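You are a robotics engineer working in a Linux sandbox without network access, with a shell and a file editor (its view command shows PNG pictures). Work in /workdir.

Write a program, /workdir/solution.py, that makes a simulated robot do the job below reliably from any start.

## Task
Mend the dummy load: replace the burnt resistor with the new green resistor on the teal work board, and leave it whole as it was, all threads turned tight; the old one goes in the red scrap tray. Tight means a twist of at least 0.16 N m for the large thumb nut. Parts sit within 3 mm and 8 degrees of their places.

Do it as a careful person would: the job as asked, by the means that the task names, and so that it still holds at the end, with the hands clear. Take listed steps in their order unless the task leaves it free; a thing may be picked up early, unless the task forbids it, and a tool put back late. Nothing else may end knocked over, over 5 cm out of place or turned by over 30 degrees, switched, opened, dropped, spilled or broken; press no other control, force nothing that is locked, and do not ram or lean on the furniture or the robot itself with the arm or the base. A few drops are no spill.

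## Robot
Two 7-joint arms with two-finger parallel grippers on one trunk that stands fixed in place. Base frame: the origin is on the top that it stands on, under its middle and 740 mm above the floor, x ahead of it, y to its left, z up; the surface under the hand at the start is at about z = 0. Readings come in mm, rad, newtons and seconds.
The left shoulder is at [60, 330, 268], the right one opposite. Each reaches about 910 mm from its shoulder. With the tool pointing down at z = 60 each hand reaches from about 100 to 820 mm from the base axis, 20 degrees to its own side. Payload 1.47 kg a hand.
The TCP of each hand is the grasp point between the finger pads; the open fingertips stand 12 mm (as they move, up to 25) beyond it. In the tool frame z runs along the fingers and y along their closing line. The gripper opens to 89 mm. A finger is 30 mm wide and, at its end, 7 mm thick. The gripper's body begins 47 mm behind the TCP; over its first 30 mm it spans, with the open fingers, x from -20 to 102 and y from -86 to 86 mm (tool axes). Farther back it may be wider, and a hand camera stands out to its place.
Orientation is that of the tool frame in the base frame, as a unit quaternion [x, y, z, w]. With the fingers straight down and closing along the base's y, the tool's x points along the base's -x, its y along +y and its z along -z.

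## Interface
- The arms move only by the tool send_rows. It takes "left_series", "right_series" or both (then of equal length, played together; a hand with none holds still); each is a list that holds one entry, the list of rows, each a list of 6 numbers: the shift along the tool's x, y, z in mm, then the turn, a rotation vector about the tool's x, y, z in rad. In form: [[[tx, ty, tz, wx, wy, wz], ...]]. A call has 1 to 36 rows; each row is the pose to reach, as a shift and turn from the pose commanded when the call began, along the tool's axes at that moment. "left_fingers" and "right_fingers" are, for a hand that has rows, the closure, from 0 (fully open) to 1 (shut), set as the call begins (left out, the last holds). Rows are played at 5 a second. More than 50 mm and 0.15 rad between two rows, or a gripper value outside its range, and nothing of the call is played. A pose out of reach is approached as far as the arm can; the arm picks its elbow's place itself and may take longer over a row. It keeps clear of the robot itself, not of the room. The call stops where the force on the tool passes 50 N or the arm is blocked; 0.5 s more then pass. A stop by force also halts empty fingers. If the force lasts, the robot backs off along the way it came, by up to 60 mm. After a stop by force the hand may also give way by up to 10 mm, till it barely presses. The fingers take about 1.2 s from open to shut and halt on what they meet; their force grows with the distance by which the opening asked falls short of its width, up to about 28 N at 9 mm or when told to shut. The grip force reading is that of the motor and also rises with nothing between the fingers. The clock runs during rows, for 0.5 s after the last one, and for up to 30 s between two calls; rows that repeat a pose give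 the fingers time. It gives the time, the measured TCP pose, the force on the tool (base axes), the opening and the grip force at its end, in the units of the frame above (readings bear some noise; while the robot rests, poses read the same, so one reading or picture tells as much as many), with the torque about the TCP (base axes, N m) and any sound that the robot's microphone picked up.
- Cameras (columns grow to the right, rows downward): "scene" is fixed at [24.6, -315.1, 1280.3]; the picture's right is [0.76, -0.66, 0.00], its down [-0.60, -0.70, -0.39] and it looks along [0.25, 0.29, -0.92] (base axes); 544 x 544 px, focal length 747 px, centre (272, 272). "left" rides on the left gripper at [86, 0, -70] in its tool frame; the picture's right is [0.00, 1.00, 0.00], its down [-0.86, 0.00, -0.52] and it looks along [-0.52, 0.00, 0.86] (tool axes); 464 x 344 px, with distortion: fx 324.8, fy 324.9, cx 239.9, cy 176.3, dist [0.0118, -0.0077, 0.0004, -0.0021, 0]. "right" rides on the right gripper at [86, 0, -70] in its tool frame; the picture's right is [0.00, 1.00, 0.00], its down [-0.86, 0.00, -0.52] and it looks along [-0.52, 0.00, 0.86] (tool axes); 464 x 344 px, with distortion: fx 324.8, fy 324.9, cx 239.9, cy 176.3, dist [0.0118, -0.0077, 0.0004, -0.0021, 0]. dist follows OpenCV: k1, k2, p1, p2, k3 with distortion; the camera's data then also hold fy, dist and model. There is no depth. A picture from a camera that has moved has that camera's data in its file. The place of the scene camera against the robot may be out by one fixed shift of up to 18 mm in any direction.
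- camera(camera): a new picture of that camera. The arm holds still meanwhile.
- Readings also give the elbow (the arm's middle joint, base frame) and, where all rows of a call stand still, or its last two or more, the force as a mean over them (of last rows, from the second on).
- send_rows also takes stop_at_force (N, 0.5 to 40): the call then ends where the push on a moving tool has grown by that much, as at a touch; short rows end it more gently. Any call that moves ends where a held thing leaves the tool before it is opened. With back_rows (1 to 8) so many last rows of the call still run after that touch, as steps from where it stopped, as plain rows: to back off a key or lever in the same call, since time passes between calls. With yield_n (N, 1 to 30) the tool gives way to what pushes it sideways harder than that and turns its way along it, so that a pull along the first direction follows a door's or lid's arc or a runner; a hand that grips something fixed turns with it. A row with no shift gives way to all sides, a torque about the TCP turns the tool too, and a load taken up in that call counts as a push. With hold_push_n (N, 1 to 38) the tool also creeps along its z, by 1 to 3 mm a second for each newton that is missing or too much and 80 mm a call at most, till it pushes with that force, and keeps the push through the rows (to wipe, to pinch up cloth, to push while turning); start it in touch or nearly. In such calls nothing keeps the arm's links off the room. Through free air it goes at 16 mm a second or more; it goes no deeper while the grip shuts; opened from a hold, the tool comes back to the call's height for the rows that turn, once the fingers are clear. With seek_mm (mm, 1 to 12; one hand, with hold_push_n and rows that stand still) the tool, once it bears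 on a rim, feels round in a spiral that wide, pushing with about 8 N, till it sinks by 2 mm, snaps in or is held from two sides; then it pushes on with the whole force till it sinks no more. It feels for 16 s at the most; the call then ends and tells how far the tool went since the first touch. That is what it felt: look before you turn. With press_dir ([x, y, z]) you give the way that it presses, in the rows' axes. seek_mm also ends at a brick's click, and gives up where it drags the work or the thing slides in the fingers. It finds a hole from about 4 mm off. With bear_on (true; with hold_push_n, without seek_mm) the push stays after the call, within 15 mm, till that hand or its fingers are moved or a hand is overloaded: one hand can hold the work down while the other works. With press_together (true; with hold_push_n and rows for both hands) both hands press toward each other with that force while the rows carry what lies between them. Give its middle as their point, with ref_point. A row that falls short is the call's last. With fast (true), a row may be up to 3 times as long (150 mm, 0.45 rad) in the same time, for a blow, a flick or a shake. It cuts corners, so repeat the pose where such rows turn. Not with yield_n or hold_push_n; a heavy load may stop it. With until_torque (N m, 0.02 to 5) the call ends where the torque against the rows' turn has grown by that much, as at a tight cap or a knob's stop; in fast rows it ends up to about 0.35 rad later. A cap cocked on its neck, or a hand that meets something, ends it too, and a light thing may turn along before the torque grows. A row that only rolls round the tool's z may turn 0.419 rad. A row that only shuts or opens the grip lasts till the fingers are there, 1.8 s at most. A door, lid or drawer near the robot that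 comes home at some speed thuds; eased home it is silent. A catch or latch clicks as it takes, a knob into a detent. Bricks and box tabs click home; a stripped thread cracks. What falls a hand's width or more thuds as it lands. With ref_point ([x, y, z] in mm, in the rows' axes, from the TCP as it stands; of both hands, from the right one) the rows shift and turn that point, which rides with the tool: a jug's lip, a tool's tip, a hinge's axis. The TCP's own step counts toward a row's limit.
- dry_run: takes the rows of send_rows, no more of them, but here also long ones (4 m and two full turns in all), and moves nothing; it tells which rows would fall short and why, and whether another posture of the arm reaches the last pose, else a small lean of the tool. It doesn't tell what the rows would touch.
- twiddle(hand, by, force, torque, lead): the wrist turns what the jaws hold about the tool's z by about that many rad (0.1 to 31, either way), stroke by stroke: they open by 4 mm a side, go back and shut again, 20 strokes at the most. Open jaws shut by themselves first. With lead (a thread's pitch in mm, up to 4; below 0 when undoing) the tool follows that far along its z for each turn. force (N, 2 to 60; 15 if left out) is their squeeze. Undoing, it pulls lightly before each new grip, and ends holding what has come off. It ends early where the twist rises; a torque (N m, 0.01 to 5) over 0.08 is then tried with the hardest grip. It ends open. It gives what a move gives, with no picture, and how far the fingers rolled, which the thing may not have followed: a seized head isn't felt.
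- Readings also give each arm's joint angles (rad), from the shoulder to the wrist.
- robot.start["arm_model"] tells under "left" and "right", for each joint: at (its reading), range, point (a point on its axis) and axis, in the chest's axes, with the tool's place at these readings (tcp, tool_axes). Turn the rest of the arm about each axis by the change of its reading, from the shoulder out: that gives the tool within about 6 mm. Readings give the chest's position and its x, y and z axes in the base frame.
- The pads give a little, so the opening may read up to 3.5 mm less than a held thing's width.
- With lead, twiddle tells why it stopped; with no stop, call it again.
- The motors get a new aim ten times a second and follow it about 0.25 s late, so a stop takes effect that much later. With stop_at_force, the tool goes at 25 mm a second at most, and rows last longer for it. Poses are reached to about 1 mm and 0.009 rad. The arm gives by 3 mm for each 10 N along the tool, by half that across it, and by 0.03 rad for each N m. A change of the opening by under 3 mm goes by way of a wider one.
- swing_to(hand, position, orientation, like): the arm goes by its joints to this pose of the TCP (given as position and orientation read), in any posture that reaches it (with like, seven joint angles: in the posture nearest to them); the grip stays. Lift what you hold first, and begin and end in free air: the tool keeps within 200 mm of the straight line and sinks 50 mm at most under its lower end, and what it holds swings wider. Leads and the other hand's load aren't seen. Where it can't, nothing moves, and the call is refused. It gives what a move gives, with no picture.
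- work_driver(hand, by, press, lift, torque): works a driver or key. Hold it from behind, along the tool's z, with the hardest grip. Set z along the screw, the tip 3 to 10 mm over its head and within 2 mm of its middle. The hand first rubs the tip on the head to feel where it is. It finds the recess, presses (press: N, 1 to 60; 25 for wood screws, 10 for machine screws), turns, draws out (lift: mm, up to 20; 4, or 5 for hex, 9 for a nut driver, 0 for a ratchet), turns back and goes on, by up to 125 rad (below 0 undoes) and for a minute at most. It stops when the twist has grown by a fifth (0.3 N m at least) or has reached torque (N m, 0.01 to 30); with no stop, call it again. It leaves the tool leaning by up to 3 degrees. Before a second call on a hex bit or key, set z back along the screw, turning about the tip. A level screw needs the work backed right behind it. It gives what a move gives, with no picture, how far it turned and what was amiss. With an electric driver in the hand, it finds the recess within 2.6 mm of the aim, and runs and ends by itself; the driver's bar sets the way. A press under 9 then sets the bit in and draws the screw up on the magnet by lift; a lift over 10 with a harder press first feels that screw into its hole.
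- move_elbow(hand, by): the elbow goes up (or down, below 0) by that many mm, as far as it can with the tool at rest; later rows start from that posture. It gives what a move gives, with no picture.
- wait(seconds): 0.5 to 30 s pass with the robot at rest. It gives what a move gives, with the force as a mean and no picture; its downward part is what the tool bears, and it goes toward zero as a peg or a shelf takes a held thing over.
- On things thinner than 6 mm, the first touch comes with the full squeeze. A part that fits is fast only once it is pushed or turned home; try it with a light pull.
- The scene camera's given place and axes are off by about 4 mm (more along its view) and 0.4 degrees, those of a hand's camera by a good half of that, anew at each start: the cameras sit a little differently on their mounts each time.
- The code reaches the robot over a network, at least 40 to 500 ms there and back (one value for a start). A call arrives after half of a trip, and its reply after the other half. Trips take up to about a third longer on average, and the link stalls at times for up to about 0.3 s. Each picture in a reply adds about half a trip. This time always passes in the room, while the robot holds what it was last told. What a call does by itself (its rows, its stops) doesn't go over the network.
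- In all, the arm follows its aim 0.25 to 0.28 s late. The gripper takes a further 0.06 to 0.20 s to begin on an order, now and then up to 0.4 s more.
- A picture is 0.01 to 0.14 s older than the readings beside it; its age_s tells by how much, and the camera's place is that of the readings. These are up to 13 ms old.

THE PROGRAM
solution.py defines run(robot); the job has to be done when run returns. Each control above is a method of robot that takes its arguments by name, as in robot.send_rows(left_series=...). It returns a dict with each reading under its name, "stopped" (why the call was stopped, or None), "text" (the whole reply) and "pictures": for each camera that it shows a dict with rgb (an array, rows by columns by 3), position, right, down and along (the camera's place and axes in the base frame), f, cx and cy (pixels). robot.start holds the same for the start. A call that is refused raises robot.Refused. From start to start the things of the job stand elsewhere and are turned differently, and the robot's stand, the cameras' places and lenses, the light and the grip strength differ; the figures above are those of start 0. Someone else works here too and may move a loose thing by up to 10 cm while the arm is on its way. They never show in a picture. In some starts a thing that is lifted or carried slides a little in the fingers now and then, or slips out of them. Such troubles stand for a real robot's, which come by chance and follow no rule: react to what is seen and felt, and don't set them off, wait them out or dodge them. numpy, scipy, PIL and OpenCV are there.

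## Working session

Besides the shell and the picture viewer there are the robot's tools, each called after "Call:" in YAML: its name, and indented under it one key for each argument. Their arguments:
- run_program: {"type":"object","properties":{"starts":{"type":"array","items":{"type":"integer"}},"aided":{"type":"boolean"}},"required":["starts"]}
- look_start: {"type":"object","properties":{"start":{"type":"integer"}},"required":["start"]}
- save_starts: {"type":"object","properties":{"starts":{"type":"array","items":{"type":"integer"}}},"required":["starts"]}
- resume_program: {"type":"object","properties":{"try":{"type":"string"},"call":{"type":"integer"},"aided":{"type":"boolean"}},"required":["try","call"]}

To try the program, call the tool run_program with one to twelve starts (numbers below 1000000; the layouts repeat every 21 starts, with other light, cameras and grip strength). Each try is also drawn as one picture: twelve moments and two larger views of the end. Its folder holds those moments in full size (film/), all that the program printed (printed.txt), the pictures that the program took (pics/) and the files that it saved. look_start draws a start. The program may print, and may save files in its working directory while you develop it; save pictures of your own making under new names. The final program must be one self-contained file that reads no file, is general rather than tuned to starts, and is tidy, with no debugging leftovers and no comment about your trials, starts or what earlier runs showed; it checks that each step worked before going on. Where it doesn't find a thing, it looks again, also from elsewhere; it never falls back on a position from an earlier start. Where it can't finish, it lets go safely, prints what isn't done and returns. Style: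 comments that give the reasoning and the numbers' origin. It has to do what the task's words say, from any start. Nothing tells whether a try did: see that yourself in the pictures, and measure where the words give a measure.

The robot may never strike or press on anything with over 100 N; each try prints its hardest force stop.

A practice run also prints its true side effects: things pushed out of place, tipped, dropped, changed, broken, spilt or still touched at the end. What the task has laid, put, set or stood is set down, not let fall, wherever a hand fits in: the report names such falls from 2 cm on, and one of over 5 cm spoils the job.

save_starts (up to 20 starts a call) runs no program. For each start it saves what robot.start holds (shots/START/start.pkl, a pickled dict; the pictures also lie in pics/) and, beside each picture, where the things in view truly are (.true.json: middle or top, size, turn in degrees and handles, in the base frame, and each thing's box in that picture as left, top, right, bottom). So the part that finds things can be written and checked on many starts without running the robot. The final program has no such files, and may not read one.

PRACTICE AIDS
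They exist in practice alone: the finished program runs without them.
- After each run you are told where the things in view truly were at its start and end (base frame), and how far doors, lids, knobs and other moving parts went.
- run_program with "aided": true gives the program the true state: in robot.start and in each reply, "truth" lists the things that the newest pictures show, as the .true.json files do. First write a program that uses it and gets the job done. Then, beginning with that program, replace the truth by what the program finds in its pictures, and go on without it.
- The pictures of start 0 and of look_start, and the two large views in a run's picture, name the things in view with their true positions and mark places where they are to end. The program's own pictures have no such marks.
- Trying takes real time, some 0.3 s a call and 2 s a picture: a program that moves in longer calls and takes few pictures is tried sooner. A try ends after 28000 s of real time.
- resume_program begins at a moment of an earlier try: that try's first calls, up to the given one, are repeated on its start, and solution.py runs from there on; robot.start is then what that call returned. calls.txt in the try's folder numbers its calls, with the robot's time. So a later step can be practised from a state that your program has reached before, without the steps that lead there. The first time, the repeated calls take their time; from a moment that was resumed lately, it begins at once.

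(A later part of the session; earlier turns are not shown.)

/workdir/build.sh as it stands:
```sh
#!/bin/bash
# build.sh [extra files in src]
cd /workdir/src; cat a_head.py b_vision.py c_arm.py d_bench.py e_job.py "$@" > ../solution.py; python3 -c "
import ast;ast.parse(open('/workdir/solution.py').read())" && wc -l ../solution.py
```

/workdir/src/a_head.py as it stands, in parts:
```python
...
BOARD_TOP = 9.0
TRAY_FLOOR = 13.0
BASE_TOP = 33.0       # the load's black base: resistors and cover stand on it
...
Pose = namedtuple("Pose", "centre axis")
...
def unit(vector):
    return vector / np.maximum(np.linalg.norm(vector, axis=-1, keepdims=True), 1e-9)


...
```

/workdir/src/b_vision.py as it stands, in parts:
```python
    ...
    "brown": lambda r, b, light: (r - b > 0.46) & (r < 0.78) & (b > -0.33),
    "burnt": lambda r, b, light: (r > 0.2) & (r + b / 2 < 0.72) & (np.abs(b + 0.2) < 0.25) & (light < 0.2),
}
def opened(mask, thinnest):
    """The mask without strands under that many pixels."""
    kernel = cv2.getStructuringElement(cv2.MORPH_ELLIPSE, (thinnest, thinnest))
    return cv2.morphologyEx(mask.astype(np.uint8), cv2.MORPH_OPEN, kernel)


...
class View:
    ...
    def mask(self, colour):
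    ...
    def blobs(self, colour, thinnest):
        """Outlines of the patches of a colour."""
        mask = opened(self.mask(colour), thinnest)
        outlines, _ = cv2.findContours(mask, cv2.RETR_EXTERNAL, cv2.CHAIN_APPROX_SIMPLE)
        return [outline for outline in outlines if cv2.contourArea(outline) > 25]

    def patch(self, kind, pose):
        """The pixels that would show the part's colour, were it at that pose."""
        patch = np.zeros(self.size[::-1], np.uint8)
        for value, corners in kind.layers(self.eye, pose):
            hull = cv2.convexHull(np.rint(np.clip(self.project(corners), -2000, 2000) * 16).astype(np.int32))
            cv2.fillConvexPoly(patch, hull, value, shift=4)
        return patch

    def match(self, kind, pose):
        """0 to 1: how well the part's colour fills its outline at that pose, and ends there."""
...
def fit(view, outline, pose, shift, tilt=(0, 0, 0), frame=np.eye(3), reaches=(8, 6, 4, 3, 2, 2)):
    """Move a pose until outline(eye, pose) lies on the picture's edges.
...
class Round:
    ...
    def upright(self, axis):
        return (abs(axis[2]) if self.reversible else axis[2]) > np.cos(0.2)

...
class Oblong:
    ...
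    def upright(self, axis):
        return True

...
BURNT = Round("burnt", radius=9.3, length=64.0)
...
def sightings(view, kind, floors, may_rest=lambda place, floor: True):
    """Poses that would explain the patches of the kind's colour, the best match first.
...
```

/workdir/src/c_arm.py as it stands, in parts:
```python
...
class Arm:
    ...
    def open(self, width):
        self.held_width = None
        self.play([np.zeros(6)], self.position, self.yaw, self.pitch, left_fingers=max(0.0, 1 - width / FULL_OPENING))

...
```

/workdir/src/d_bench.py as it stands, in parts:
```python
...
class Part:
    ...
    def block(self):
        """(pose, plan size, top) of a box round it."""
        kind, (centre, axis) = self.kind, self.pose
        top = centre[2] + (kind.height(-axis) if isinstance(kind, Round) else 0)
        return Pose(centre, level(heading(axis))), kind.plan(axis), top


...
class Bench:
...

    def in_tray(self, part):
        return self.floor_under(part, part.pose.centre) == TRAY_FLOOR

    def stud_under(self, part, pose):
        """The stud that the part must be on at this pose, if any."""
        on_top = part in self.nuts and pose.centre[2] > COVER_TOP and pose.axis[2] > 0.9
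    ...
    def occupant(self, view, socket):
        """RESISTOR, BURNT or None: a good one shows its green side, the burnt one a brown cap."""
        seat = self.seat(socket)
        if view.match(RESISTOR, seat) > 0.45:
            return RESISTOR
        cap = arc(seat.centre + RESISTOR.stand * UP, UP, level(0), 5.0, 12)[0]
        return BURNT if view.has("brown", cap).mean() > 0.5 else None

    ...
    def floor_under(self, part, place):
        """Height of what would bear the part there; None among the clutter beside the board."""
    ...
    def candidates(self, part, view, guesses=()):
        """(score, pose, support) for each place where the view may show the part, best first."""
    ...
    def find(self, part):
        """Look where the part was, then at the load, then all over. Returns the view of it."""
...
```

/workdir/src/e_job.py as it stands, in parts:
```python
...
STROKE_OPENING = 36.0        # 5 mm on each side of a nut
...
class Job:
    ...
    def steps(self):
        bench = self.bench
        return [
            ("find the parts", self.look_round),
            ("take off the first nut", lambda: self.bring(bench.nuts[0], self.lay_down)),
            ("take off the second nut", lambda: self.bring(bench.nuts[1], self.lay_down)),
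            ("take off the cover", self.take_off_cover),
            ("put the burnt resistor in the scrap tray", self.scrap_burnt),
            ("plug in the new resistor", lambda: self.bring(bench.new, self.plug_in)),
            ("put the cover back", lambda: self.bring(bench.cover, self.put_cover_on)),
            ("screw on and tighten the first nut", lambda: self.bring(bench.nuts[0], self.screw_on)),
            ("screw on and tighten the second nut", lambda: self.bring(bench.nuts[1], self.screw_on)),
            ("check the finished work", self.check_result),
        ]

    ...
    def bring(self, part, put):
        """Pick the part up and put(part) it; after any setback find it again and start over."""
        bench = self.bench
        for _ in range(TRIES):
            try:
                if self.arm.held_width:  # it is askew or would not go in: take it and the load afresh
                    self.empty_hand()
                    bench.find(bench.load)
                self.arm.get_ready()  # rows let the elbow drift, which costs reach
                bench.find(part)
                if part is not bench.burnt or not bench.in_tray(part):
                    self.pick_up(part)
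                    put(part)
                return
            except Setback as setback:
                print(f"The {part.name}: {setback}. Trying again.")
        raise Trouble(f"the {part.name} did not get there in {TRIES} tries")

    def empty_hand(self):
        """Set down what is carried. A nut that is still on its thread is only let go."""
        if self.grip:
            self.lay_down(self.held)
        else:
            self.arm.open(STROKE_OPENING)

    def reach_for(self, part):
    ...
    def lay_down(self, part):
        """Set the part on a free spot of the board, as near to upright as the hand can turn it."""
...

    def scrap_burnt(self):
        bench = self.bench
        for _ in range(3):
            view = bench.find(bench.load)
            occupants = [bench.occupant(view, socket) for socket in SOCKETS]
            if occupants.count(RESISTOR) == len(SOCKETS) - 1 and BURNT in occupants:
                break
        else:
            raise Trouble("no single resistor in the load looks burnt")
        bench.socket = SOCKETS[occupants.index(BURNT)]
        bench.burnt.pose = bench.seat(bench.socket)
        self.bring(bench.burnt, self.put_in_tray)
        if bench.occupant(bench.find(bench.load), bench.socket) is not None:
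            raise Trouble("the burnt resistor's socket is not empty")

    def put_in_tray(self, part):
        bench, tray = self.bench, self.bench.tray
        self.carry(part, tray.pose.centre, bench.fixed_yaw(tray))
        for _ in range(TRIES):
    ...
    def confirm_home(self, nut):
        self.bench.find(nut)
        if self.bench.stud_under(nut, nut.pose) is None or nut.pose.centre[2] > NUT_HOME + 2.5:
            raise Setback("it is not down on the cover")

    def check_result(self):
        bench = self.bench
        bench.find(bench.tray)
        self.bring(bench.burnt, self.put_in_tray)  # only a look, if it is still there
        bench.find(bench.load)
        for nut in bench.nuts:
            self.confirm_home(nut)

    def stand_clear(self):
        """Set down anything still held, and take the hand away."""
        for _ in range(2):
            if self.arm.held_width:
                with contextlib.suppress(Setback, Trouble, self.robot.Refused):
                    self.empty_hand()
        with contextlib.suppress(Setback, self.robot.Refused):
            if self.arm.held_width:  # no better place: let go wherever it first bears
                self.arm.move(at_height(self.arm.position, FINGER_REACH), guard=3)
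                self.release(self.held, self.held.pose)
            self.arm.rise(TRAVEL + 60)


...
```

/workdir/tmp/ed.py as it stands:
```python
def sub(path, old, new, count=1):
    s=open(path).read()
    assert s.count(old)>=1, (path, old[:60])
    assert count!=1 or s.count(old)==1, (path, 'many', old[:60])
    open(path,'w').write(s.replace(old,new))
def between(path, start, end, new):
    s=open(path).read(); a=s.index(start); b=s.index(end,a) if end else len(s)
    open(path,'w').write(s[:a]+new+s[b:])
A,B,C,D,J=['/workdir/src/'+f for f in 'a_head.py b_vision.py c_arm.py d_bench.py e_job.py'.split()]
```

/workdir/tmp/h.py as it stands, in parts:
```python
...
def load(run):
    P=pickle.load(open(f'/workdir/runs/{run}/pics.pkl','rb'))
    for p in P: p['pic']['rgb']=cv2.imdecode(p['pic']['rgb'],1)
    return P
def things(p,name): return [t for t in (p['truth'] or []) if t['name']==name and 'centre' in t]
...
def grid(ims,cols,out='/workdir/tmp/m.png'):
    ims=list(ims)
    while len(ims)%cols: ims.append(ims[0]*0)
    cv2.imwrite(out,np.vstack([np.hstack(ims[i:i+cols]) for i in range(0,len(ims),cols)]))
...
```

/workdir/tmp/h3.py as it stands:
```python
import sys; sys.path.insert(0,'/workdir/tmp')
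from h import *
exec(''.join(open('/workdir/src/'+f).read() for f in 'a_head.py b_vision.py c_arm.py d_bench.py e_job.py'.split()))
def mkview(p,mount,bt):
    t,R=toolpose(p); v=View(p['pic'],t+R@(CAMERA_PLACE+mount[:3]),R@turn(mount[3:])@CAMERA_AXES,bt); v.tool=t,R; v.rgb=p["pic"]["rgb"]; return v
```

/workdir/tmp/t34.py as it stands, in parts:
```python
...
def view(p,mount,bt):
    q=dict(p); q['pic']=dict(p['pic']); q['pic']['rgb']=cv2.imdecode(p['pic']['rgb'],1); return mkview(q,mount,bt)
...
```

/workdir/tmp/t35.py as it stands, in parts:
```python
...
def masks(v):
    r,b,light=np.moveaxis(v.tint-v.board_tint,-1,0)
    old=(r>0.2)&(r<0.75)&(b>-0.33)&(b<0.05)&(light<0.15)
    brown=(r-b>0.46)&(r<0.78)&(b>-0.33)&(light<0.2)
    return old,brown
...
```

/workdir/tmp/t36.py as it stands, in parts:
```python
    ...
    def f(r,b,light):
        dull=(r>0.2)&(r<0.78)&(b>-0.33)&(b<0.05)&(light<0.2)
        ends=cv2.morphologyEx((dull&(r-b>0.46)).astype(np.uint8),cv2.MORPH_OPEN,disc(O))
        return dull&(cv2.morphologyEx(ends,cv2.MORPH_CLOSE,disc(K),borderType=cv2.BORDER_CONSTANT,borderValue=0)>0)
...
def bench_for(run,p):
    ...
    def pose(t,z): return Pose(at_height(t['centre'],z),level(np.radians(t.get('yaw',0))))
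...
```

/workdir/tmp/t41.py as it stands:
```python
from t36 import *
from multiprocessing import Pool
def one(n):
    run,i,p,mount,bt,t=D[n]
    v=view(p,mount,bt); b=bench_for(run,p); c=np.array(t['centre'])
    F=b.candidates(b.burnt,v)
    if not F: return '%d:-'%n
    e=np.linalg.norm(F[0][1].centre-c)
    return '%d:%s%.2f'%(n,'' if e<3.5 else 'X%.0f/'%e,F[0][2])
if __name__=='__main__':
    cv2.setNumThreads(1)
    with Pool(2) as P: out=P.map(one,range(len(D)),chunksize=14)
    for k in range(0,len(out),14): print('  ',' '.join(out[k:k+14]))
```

```bash
cd /workdir/tmp; cat > t50.py <<'E'
from t36 import *
run='026_start58'; P=load(run); mount,bt,_=pickle.load(open(f'/workdir/runs/{run}/state.pkl','rb'))
ims=[]
for i in (26,27,28,30,35,36,68,69):
    p=P[i]; v=mkview(p,mount,bt); b=bench_for(run,p)
    t=things(p,'burnt resistor')[0]; c=np.array(t['centre'])
    true=Pose(c,unit(np.array([-0.89,-0.13,0.44])))
    S=sightings(v,BURNT,{0.0,BOARD_TOP,TRAY_FLOOR,BASE_TOP})
    F=b.candidates(b.burnt,v)
    print(i,'true match %.2f'%v.match(BURNT,true),'fit',fit(v,BURNT.outline,true,(4,4,8),(8,8,8))[1],'sight',[(s.centre.round(),s.axis.round(2)) for s in S[:2]],'cand',[(f[1].centre.round(),round(f[2],2)) for f in F[:2]])
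    im=v.rgb[:,:,::-1].copy(); im[v.mask('burnt')]=(255,255,0); im[v.mask('burnt')&v.mask('brown')]=(0,255,255); ims.append(im)
grid(ims,4)
E
python3 t50.py
```

```text
26 true match 0.81 fit 0.7027027027027027 sight [(array([182., -29.,  65.]), array([-0.35, -0.36,  0.87])), (array([206., -83.,  65.]), array([0., 0., 1.]))] cand [(array([175., -21.,  45.]), np.float64(0.65)), (array([172., -17.,  32.]), np.float64(0.59))]
27 true match 0.71 fit 0.7972972972972973 sight [] cand []
28 true match 0.69 fit 0.9594594594594594 sight [(array([348., -84.,  42.]), array([-0.81,  0.58, -0.  ])), (array([348., -84.,  42.]), array([ 0.81, -0.58,  0.  ]))] cand [(array([353., -88.,  32.]), np.float64(0.36)), (array([347., -85.,  41.]), np.float64(0.32))]
30 true match 0.75 fit 0.7297297297297297 sight [(array([ 361., -213.,   32.]), array([-0.35,  0.35,  0.87])), (array([ 357., -207.,   41.]), array([-0.35,  0.35,  0.87]))] cand [(array([ 305., -197.,   32.]), np.float64(0.36))]
35 true match 0.87 fit 0.8648648648648649 sight [(array([176., -12.,  42.]), array([-0.98, -0.22,  0.  ])), (array([176., -12.,  42.]), array([ 0.98,  0.22, -0.  ]))] cand [(array([180., -16.,  37.]), np.float64(0.82)), (array([174., -22.,  24.]), np.float64(0.64))]
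36 true match 0.85 fit 0.918918918918919 sight [(array([181., -15.,  45.]), array([-0.49, -0.11,  0.87])), (array([188., -14.,  65.]), array([-0.49, -0.11,  0.87]))] cand [(array([180., -16.,  37.]), np.float64(0.73)), (array([183., -16.,  45.]), np.float64(0.59))]
68 true match 0.83 fit 0.8783783783783784 sight [(array([182., -13.,  45.]), array([-0.48, -0.13,  0.87])), (array([189., -13.,  65.]), array([-0.48, -0.13,  0.87]))] cand [(array([185., -16.,  45.]), np.float64(0.59)), (array([181., -16.,  37.]), np.float64(0.58))]
69 true match 0.80 fit 0.8918918918918919 sight [(array([183., -13.,  42.]), array([0.96, 0.29, 0.  ])), (array([183., -13.,  42.]), array([-0.96, -0.29,  0.  ]))] cand [(array([170., -22.,  24.]), np.float64(0.64)), (array([180., -15.,  37.]), np.float64(0.61))]
```

View /workdir/tmp/m.png

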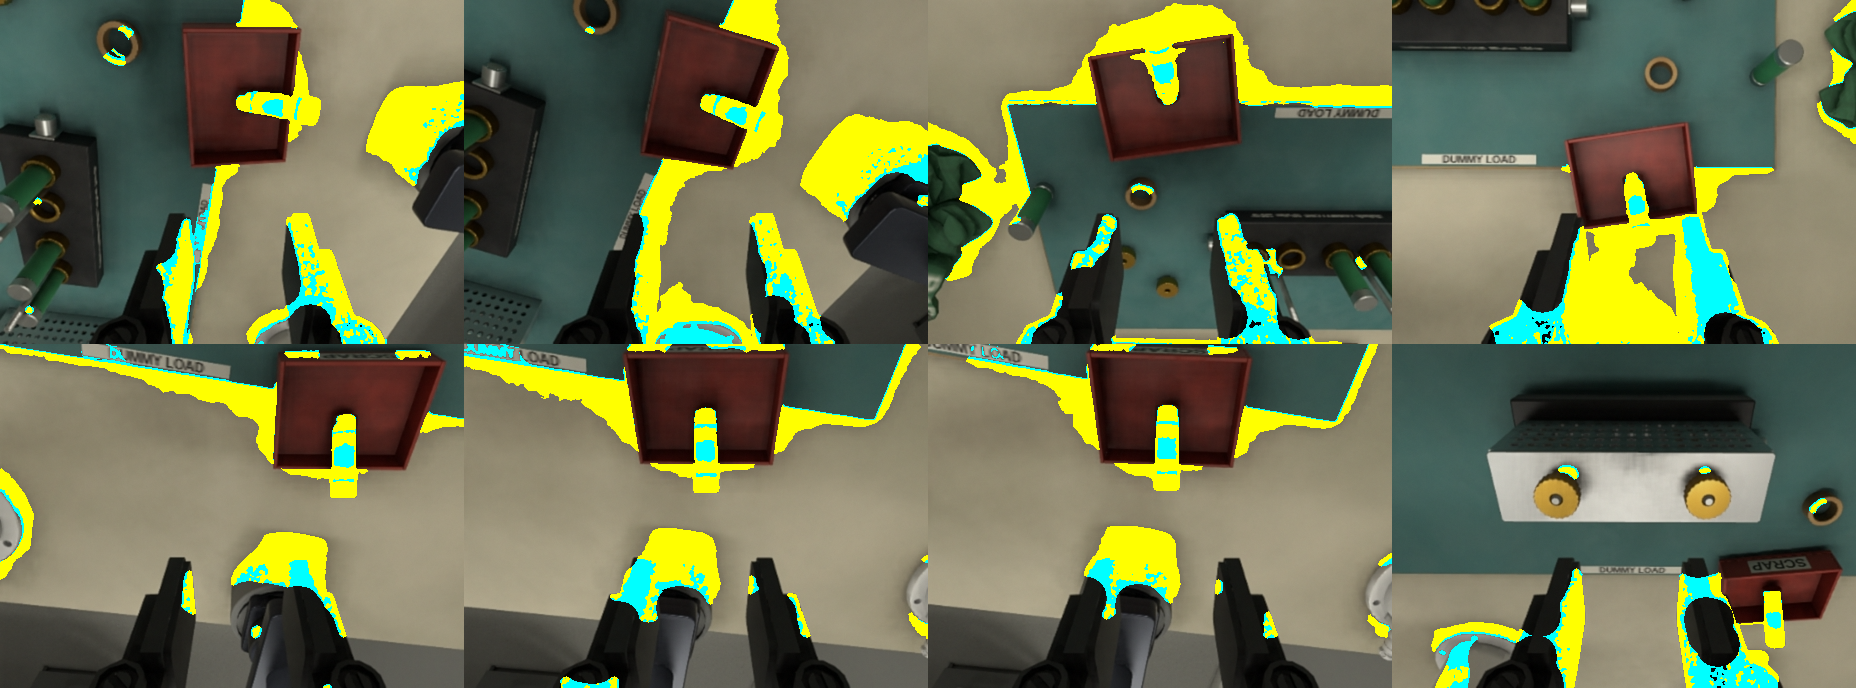

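```bash
cd /workdir/tmp; cat t34.py | head -30; cat > t51.py <<'E'
from t36 import *
import collections
R=collections.defaultdict(list)
for n,(run,i,p,mount,bt,t) in enumerate(D):
    v=view(p,mount,bt); b=bench_for(run,p); c=np.array(t['centre'])
    F=b.candidates(b.burnt,v)
    if not F or np.linalg.norm(F[0][1].centre-c)>3.5: continue
    m=cv2.erode(v.patch(BURNT,F[0][1]),np.ones((3,3),np.uint8))>0
    R[run].append(np.percentile((v.tint-bt)[...,2][m],[10,50,90,98]))
for r in R: print(r,len(R[r]),np.median(R[r],0),np.max(R[r],0))
run='026_start58'; P=load(run); mount,bt,_=pickle.load(open(f'/workdir/runs/{run}/state.pkl','rb'))
for i in (27,28,30,36):
    v=mkview(P[i],mount,bt); c=np.array(things(P[i],'burnt resistor')[0]['centre']); true=Pose(c,unit(np.array([-0.89,-0.13,0.44])))
    pa=v.patch(BURNT,true); m=cv2.erode(pa,np.ones((3,3),np.uint8))>0; out=(cv2.dilate(pa,np.ones((25,25),np.uint8))>cv2.dilate(pa,np.ones((7,7),np.uint8)))&v.mask('burnt')
    L=(v.tint-bt)[...,2]; print(i,np.percentile(L[m],[10,50,90,98]),np.percentile(L[out],[2,10,50]))
E
time python3 t51.py
```

```text
from h3 import *
D=pickle.load(open('burnt_set.pkl','rb'))
def view(p,mount,bt):
    q=dict(p); q['pic']=dict(p['pic']); q['pic']['rgb']=cv2.imdecode(p['pic']['rgb'],1); return mkview(q,mount,bt)
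def truepose(t):
    tl=np.radians(t['tilt']); return Pose(np.array(t['centre'])-[0,0,.7], UP if abs(np.cos(tl))>.99 else None)
if __name__=='__main__':
  import collections
  S=collections.defaultdict(list)
  for run,i,p,mount,bt,t in D:
    if abs(t['tilt']-90)>3: continue
    v=view(p,mount,bt); c=np.array(t['centre']); T=v.tint-bt
    def at(P):
        u=v.project(P); ok=v.shows(u); u=np.rint(u[ok]).astype(int); return T[u[:,1],u[:,0]]
    # axis heading: darkest line through the centre
    hs=np.radians(np.arange(0,180,3)); top=c+9*unit(v.eye-c)
    sc=[np.mean(at(top+np.linspace(-22,22,15)[:,None]*level(h))[:,2]) for h in hs]; ax=level(hs[np.nanargmin(sc)])
    for z in (0,6,11,15,18,21,27):
        x=at(top+np.array([[-z],[z]])*ax)
        if len(x): S[run,'z%02d'%z]+=list(x)
    L=[q for q in things(p,'vented cover')]; base=things(p,'dummy load base')
    if base:
        b0=np.array(base[0]['centre'])+[0,8,0]
        for s in (-1,1):
            pts=np.array([[b0[0]+s*31,b0[1]+y,33] for y in (-80,-43,0,43,80)])
            if (v.eye[0]-b0[0])*s>0: S[run,'top']+=list(at(pts))
            if (v.eye[0]-b0[0])*s>70: S[run,'side']+=list(at(pts+[s*7,0,-12]))
  for k in sorted({k[1] for k in S}):
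    print(k)
    for run in sorted({k[0] for k in S}):
016_start23 11 [-1.07 -0.79 -0.35 -0.11] [-0.92 -0.65 -0.24  0.03]
016_start25 13 [-1.4  -1.02 -0.58 -0.29] [-1.17 -0.86 -0.41 -0.14]
016_start28 11 [-1.08 -0.87 -0.52 -0.21] [-0.93 -0.67 -0.33 -0.04]
016_start30 10 [-1.29 -0.88 -0.46 -0.27] [-1.11 -0.76 -0.24  0.03]
015_start23 12 [-1.51 -1.04 -0.48 -0.38] [-0.99 -0.65 -0.12 -0.1 ]
015_start25 12 [-1.81 -1.39 -0.15 -0.11] [-1.61 -0.1   0.03  0.04]
015_start28 6 [-1.67 -1.12 -0.24 -0.23] [-1.59 -0.78  0.03  0.03]
015_start10 2 [-1.79 -1.14 -0.38 -0.33] [-1.79 -0.88 -0.21 -0.15]
27 [-1.67 -1.22 -0.76 -0.49] [-0.56 -0.33  0.08]
28 [-1.26 -0.97 -0.48 -0.4 ] [-0.64 -0.54 -0.01]
30 [-1.3  -0.99 -0.61 -0.43] [-0.41 -0.16  0.1 ]
36 [-1.45 -1.2  -0.76 -0.51] [-0.37 -0.16  0.13]
real	1m20.937s
user	1m19.933s
sys	0m1.244s
```

```bash
cd /workdir/tmp; python3 t41.py > before.txt; python3 - <<'E'
from ed import *
sub(B,'''    "burnt": lambda''','''    "dark": lambda r, b, light: light < -0.3,
    "burnt": lambda''')
sub(B,'''        mask = opened(self.mask(colour), thinnest)
        outlines, _ = cv2.findContours(mask, cv2.RETR_EXTERNAL, cv2.CHAIN_APPROX_SIMPLE)
        return [outline for outline in outlines if cv2.contourArea(outline) > 25]
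''','''        masks = [self.mask(colour)]
        if colour == "burnt":  # table in shade may join its patch, but is not as dark as its flanks
            masks.append(self.mask(colour) & self.mask("dark"))
        return [outline for mask in masks
                for outline in cv2.findContours(opened(mask, thinnest), cv2.RETR_EXTERNAL, cv2.CHAIN_APPROX_SIMPLE)[0]
                if cv2.contourArea(outline) > 25]
''')
E
python3 t41.py > after.txt; paste -d'\n' before.txt after.txt; python3 t50.py | cut -c1-30,200-
```

```text
   0:X161/0.46 1:- 2:- 3:X92/0.18 4:- 5:X92/0.26 6:- 7:X97/0.18 8:- 9:X94/0.20 10:- 11:X89/0.16 12:- 13:X92/0.32
   0:X24/0.69 1:0.72 2:0.61 3:X14/0.36 4:0.53 5:X13/0.38 6:0.64 7:X16/0.45 8:0.53 9:X18/0.43 10:X11/0.59 11:X13/0.38 12:X11/0.54 13:X13/0.45
   14:0.81 15:0.72 16:- 17:0.78 18:0.78 19:0.73 20:0.78 21:0.89 22:X29/0.64 23:X162/0.46 24:0.97 25:0.91 26:0.88 27:0.93
   14:0.81 15:0.72 16:- 17:0.80 18:0.78 19:0.73 20:0.82 21:0.91 22:X29/0.64 23:X166/0.34 24:0.99 25:0.91 26:0.88 27:0.93
   28:0.81 29:0.69 30:0.77 31:0.86 32:0.92 33:0.84 34:0.91 35:0.64 36:0.89 37:0.92 38:X186/0.36 39:0.92 40:0.76 41:0.78
   28:0.81 29:0.69 30:0.77 31:0.86 32:0.92 33:0.84 34:0.91 35:0.64 36:0.89 37:0.92 38:X186/0.36 39:0.92 40:0.76 41:0.78
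   42:0.81 43:- 44:0.80 45:0.77 46:0.64 47:0.76 48:0.89 49:0.93 50:0.69 51:0.69 52:X271/0.61 53:X4/0.82 54:0.73 55:0.58
   42:0.81 43:- 44:0.80 45:0.77 46:0.64 47:0.76 48:0.89 49:0.95 50:0.70 51:0.69 52:X271/0.61 53:X4/0.82 54:0.73 55:0.58
   56:X37/0.43 57:0.74 58:- 59:0.78 60:0.78 61:0.89 62:X105/0.30 63:0.86 64:0.74 65:0.86 66:X191/0.55 67:0.77 68:0.76 69:0.78
   56:X117/0.32 57:0.74 58:- 59:0.78 60:0.78 61:0.89 62:X105/0.30 63:0.86 64:0.74 65:0.86 66:X191/0.55 67:0.77 68:0.76 69:0.78
   70:0.91 71:1.00 72:1.00 73:0.72 74:X15/0.71 75:0.85 76:0.93 77:0.59 78:- 79:0.78 80:0.70 81:0.85 82:0.47 83:0.81
   70:0.91 71:1.00 72:1.00 73:0.72 74:X15/0.71 75:0.85 76:0.93 77:0.59 78:0.55 79:0.80 80:0.70 81:0.85 82:0.47 83:0.81
   84:0.97 85:0.99 86:0.88 87:0.35 88:- 89:0.99 90:0.86 91:0.99 92:0.86 93:0.97 94:0.86 95:- 96:0.84 97:0.70
   84:0.97 85:0.99 86:0.89 87:0.35 88:- 89:0.99 90:0.88 91:0.99 92:0.89 93:0.97 94:0.86 95:- 96:0.88 97:0.70
   98:0.95 99:0.97 100:X11/0.58 101:- 102:1.00 103:X25/0.61 104:X27/0.36 105:1.00 106:- 107:X19/0.75 108:1.00 109:X95/0.54 110:X20/0.49 111:1.00
   98:0.95 99:0.97 100:X11/0.58 101:- 102:1.00 103:0.91 104:X11/0.55 105:1.00 106:- 107:0.85 108:1.00 109:X86/0.44 110:X9/0.59 111:1.00
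   112:X17/0.65 113:0.96 114:X75/0.22 115:0.62
   112:X17/0.65 113:0.96 114:X7/0.92 115:0.62
26 true match 0.81 fit 0.70270, np.float64(0.72)), (array([175., -21.,  45.]), np.float64(0.65))]
27 true match 0.71 fit 0.79729, np.float64(0.62)), (array([180., -18.,  37.]), np.float64(0.59))]
28 true match 0.69 fit 0.95945, np.float64(0.43)), (array([347., -85.,  41.]), np.float64(0.32))]
30 true match 0.75 fit 0.72972, np.float64(0.82)), (array([176., -17.,  22.]), np.float64(0.54))]
35 true match 0.87 fit 0.86486p.float64(0.82)), (array([167., -29.,   9.]), np.float64(0.46))]
36 true match 0.85 fit 0.91891 np.float64(0.78)), (array([180., -16.,  37.]), np.float64(0.73))]
68 true match 0.83 fit 0.87837, np.float64(0.59)), (array([185., -16.,  45.]), np.float64(0.57))]
69 true match 0.80 fit 0.89189p.float64(0.66)), (array([153., -32.,   9.]), np.float64(0.46))]
```

```bash
cd /workdir/tmp; python3 - <<'E'
from ed import *
sub(D,'''    def in_tray(self, part):
        return self.floor_under(part, part.pose.centre) == TRAY_FLOOR
''','''    def in_tray(self, part):
        """Standing or lying in it. If the tray slopes off the board, it may topple onto the rim."""
        on_rim = not part.kind.upright(part.pose.axis) and part.block()[2] > self.tray.block()[2] + 8
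        return self.floor_under(part, part.pose.centre) == TRAY_FLOOR and not on_rim
''')
sub(J,'''            ("put the burnt resistor in the scrap tray", self.scrap_burnt),
''','''            ("take out the burnt resistor", self.take_out_burnt),
''')
sub(J,'''            ("check the finished work", self.check_result),
''','''            ("check the closed load", self.check_load),
            ("leave the burnt resistor in the scrap tray", self.check_scrap),
''')
sub(J,"def scrap_burnt(self):","def take_out_burnt(self):")
sub(J,'''        self.bring(bench.burnt, self.put_in_tray)
        if bench.occupant(bench.find(bench.load), bench.socket) is not None:
''','''        try:
            self.bring(bench.burnt, self.put_in_tray)
        except Trouble as trouble:  # lost scrap is no reason to leave the load open
            print(f"Left until the end: {trouble}.")
            self.empty_hand()
        if bench.occupant(bench.find(bench.load), bench.socket) is not None:
''')
between(J,"    def check_result(self):","    def stand_clear",'''    def check_load(self):
        self.bench.find(self.bench.load)
        for nut in self.bench.nuts:
            self.confirm_home(nut)

    def check_scrap(self):
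        self.bench.find(self.bench.tray)
        self.bring(self.bench.burnt, self.put_in_tray)  # only a look, if it is still there

''')
sub(J,'''        """Set down what is carried. A nut that is still on its thread is only let go."""
        if self.grip:
            self.lay_down(self.held)
        else:
            self.arm.open(STROKE_OPENING)
''','''        """Set down what is carried. A nut that is still on its thread is only let go."""
        if self.arm.held_width and self.grip:
            self.lay_down(self.held)
        elif self.arm.held_width:
            self.arm.open(STROKE_OPENING)
''')
sub(J,'''            if self.arm.held_width:
                with contextlib.suppress(Setback, Trouble, self.robot.Refused):
                    self.empty_hand()
''','''            with contextlib.suppress(Setback, Trouble, self.robot.Refused):
                self.empty_hand()
''')
E
cd ..; grep -n "scrap_burnt\|check_result" src/*.py; ./build.sh z_dev.py
```

```text
1700 ../solution.py
```

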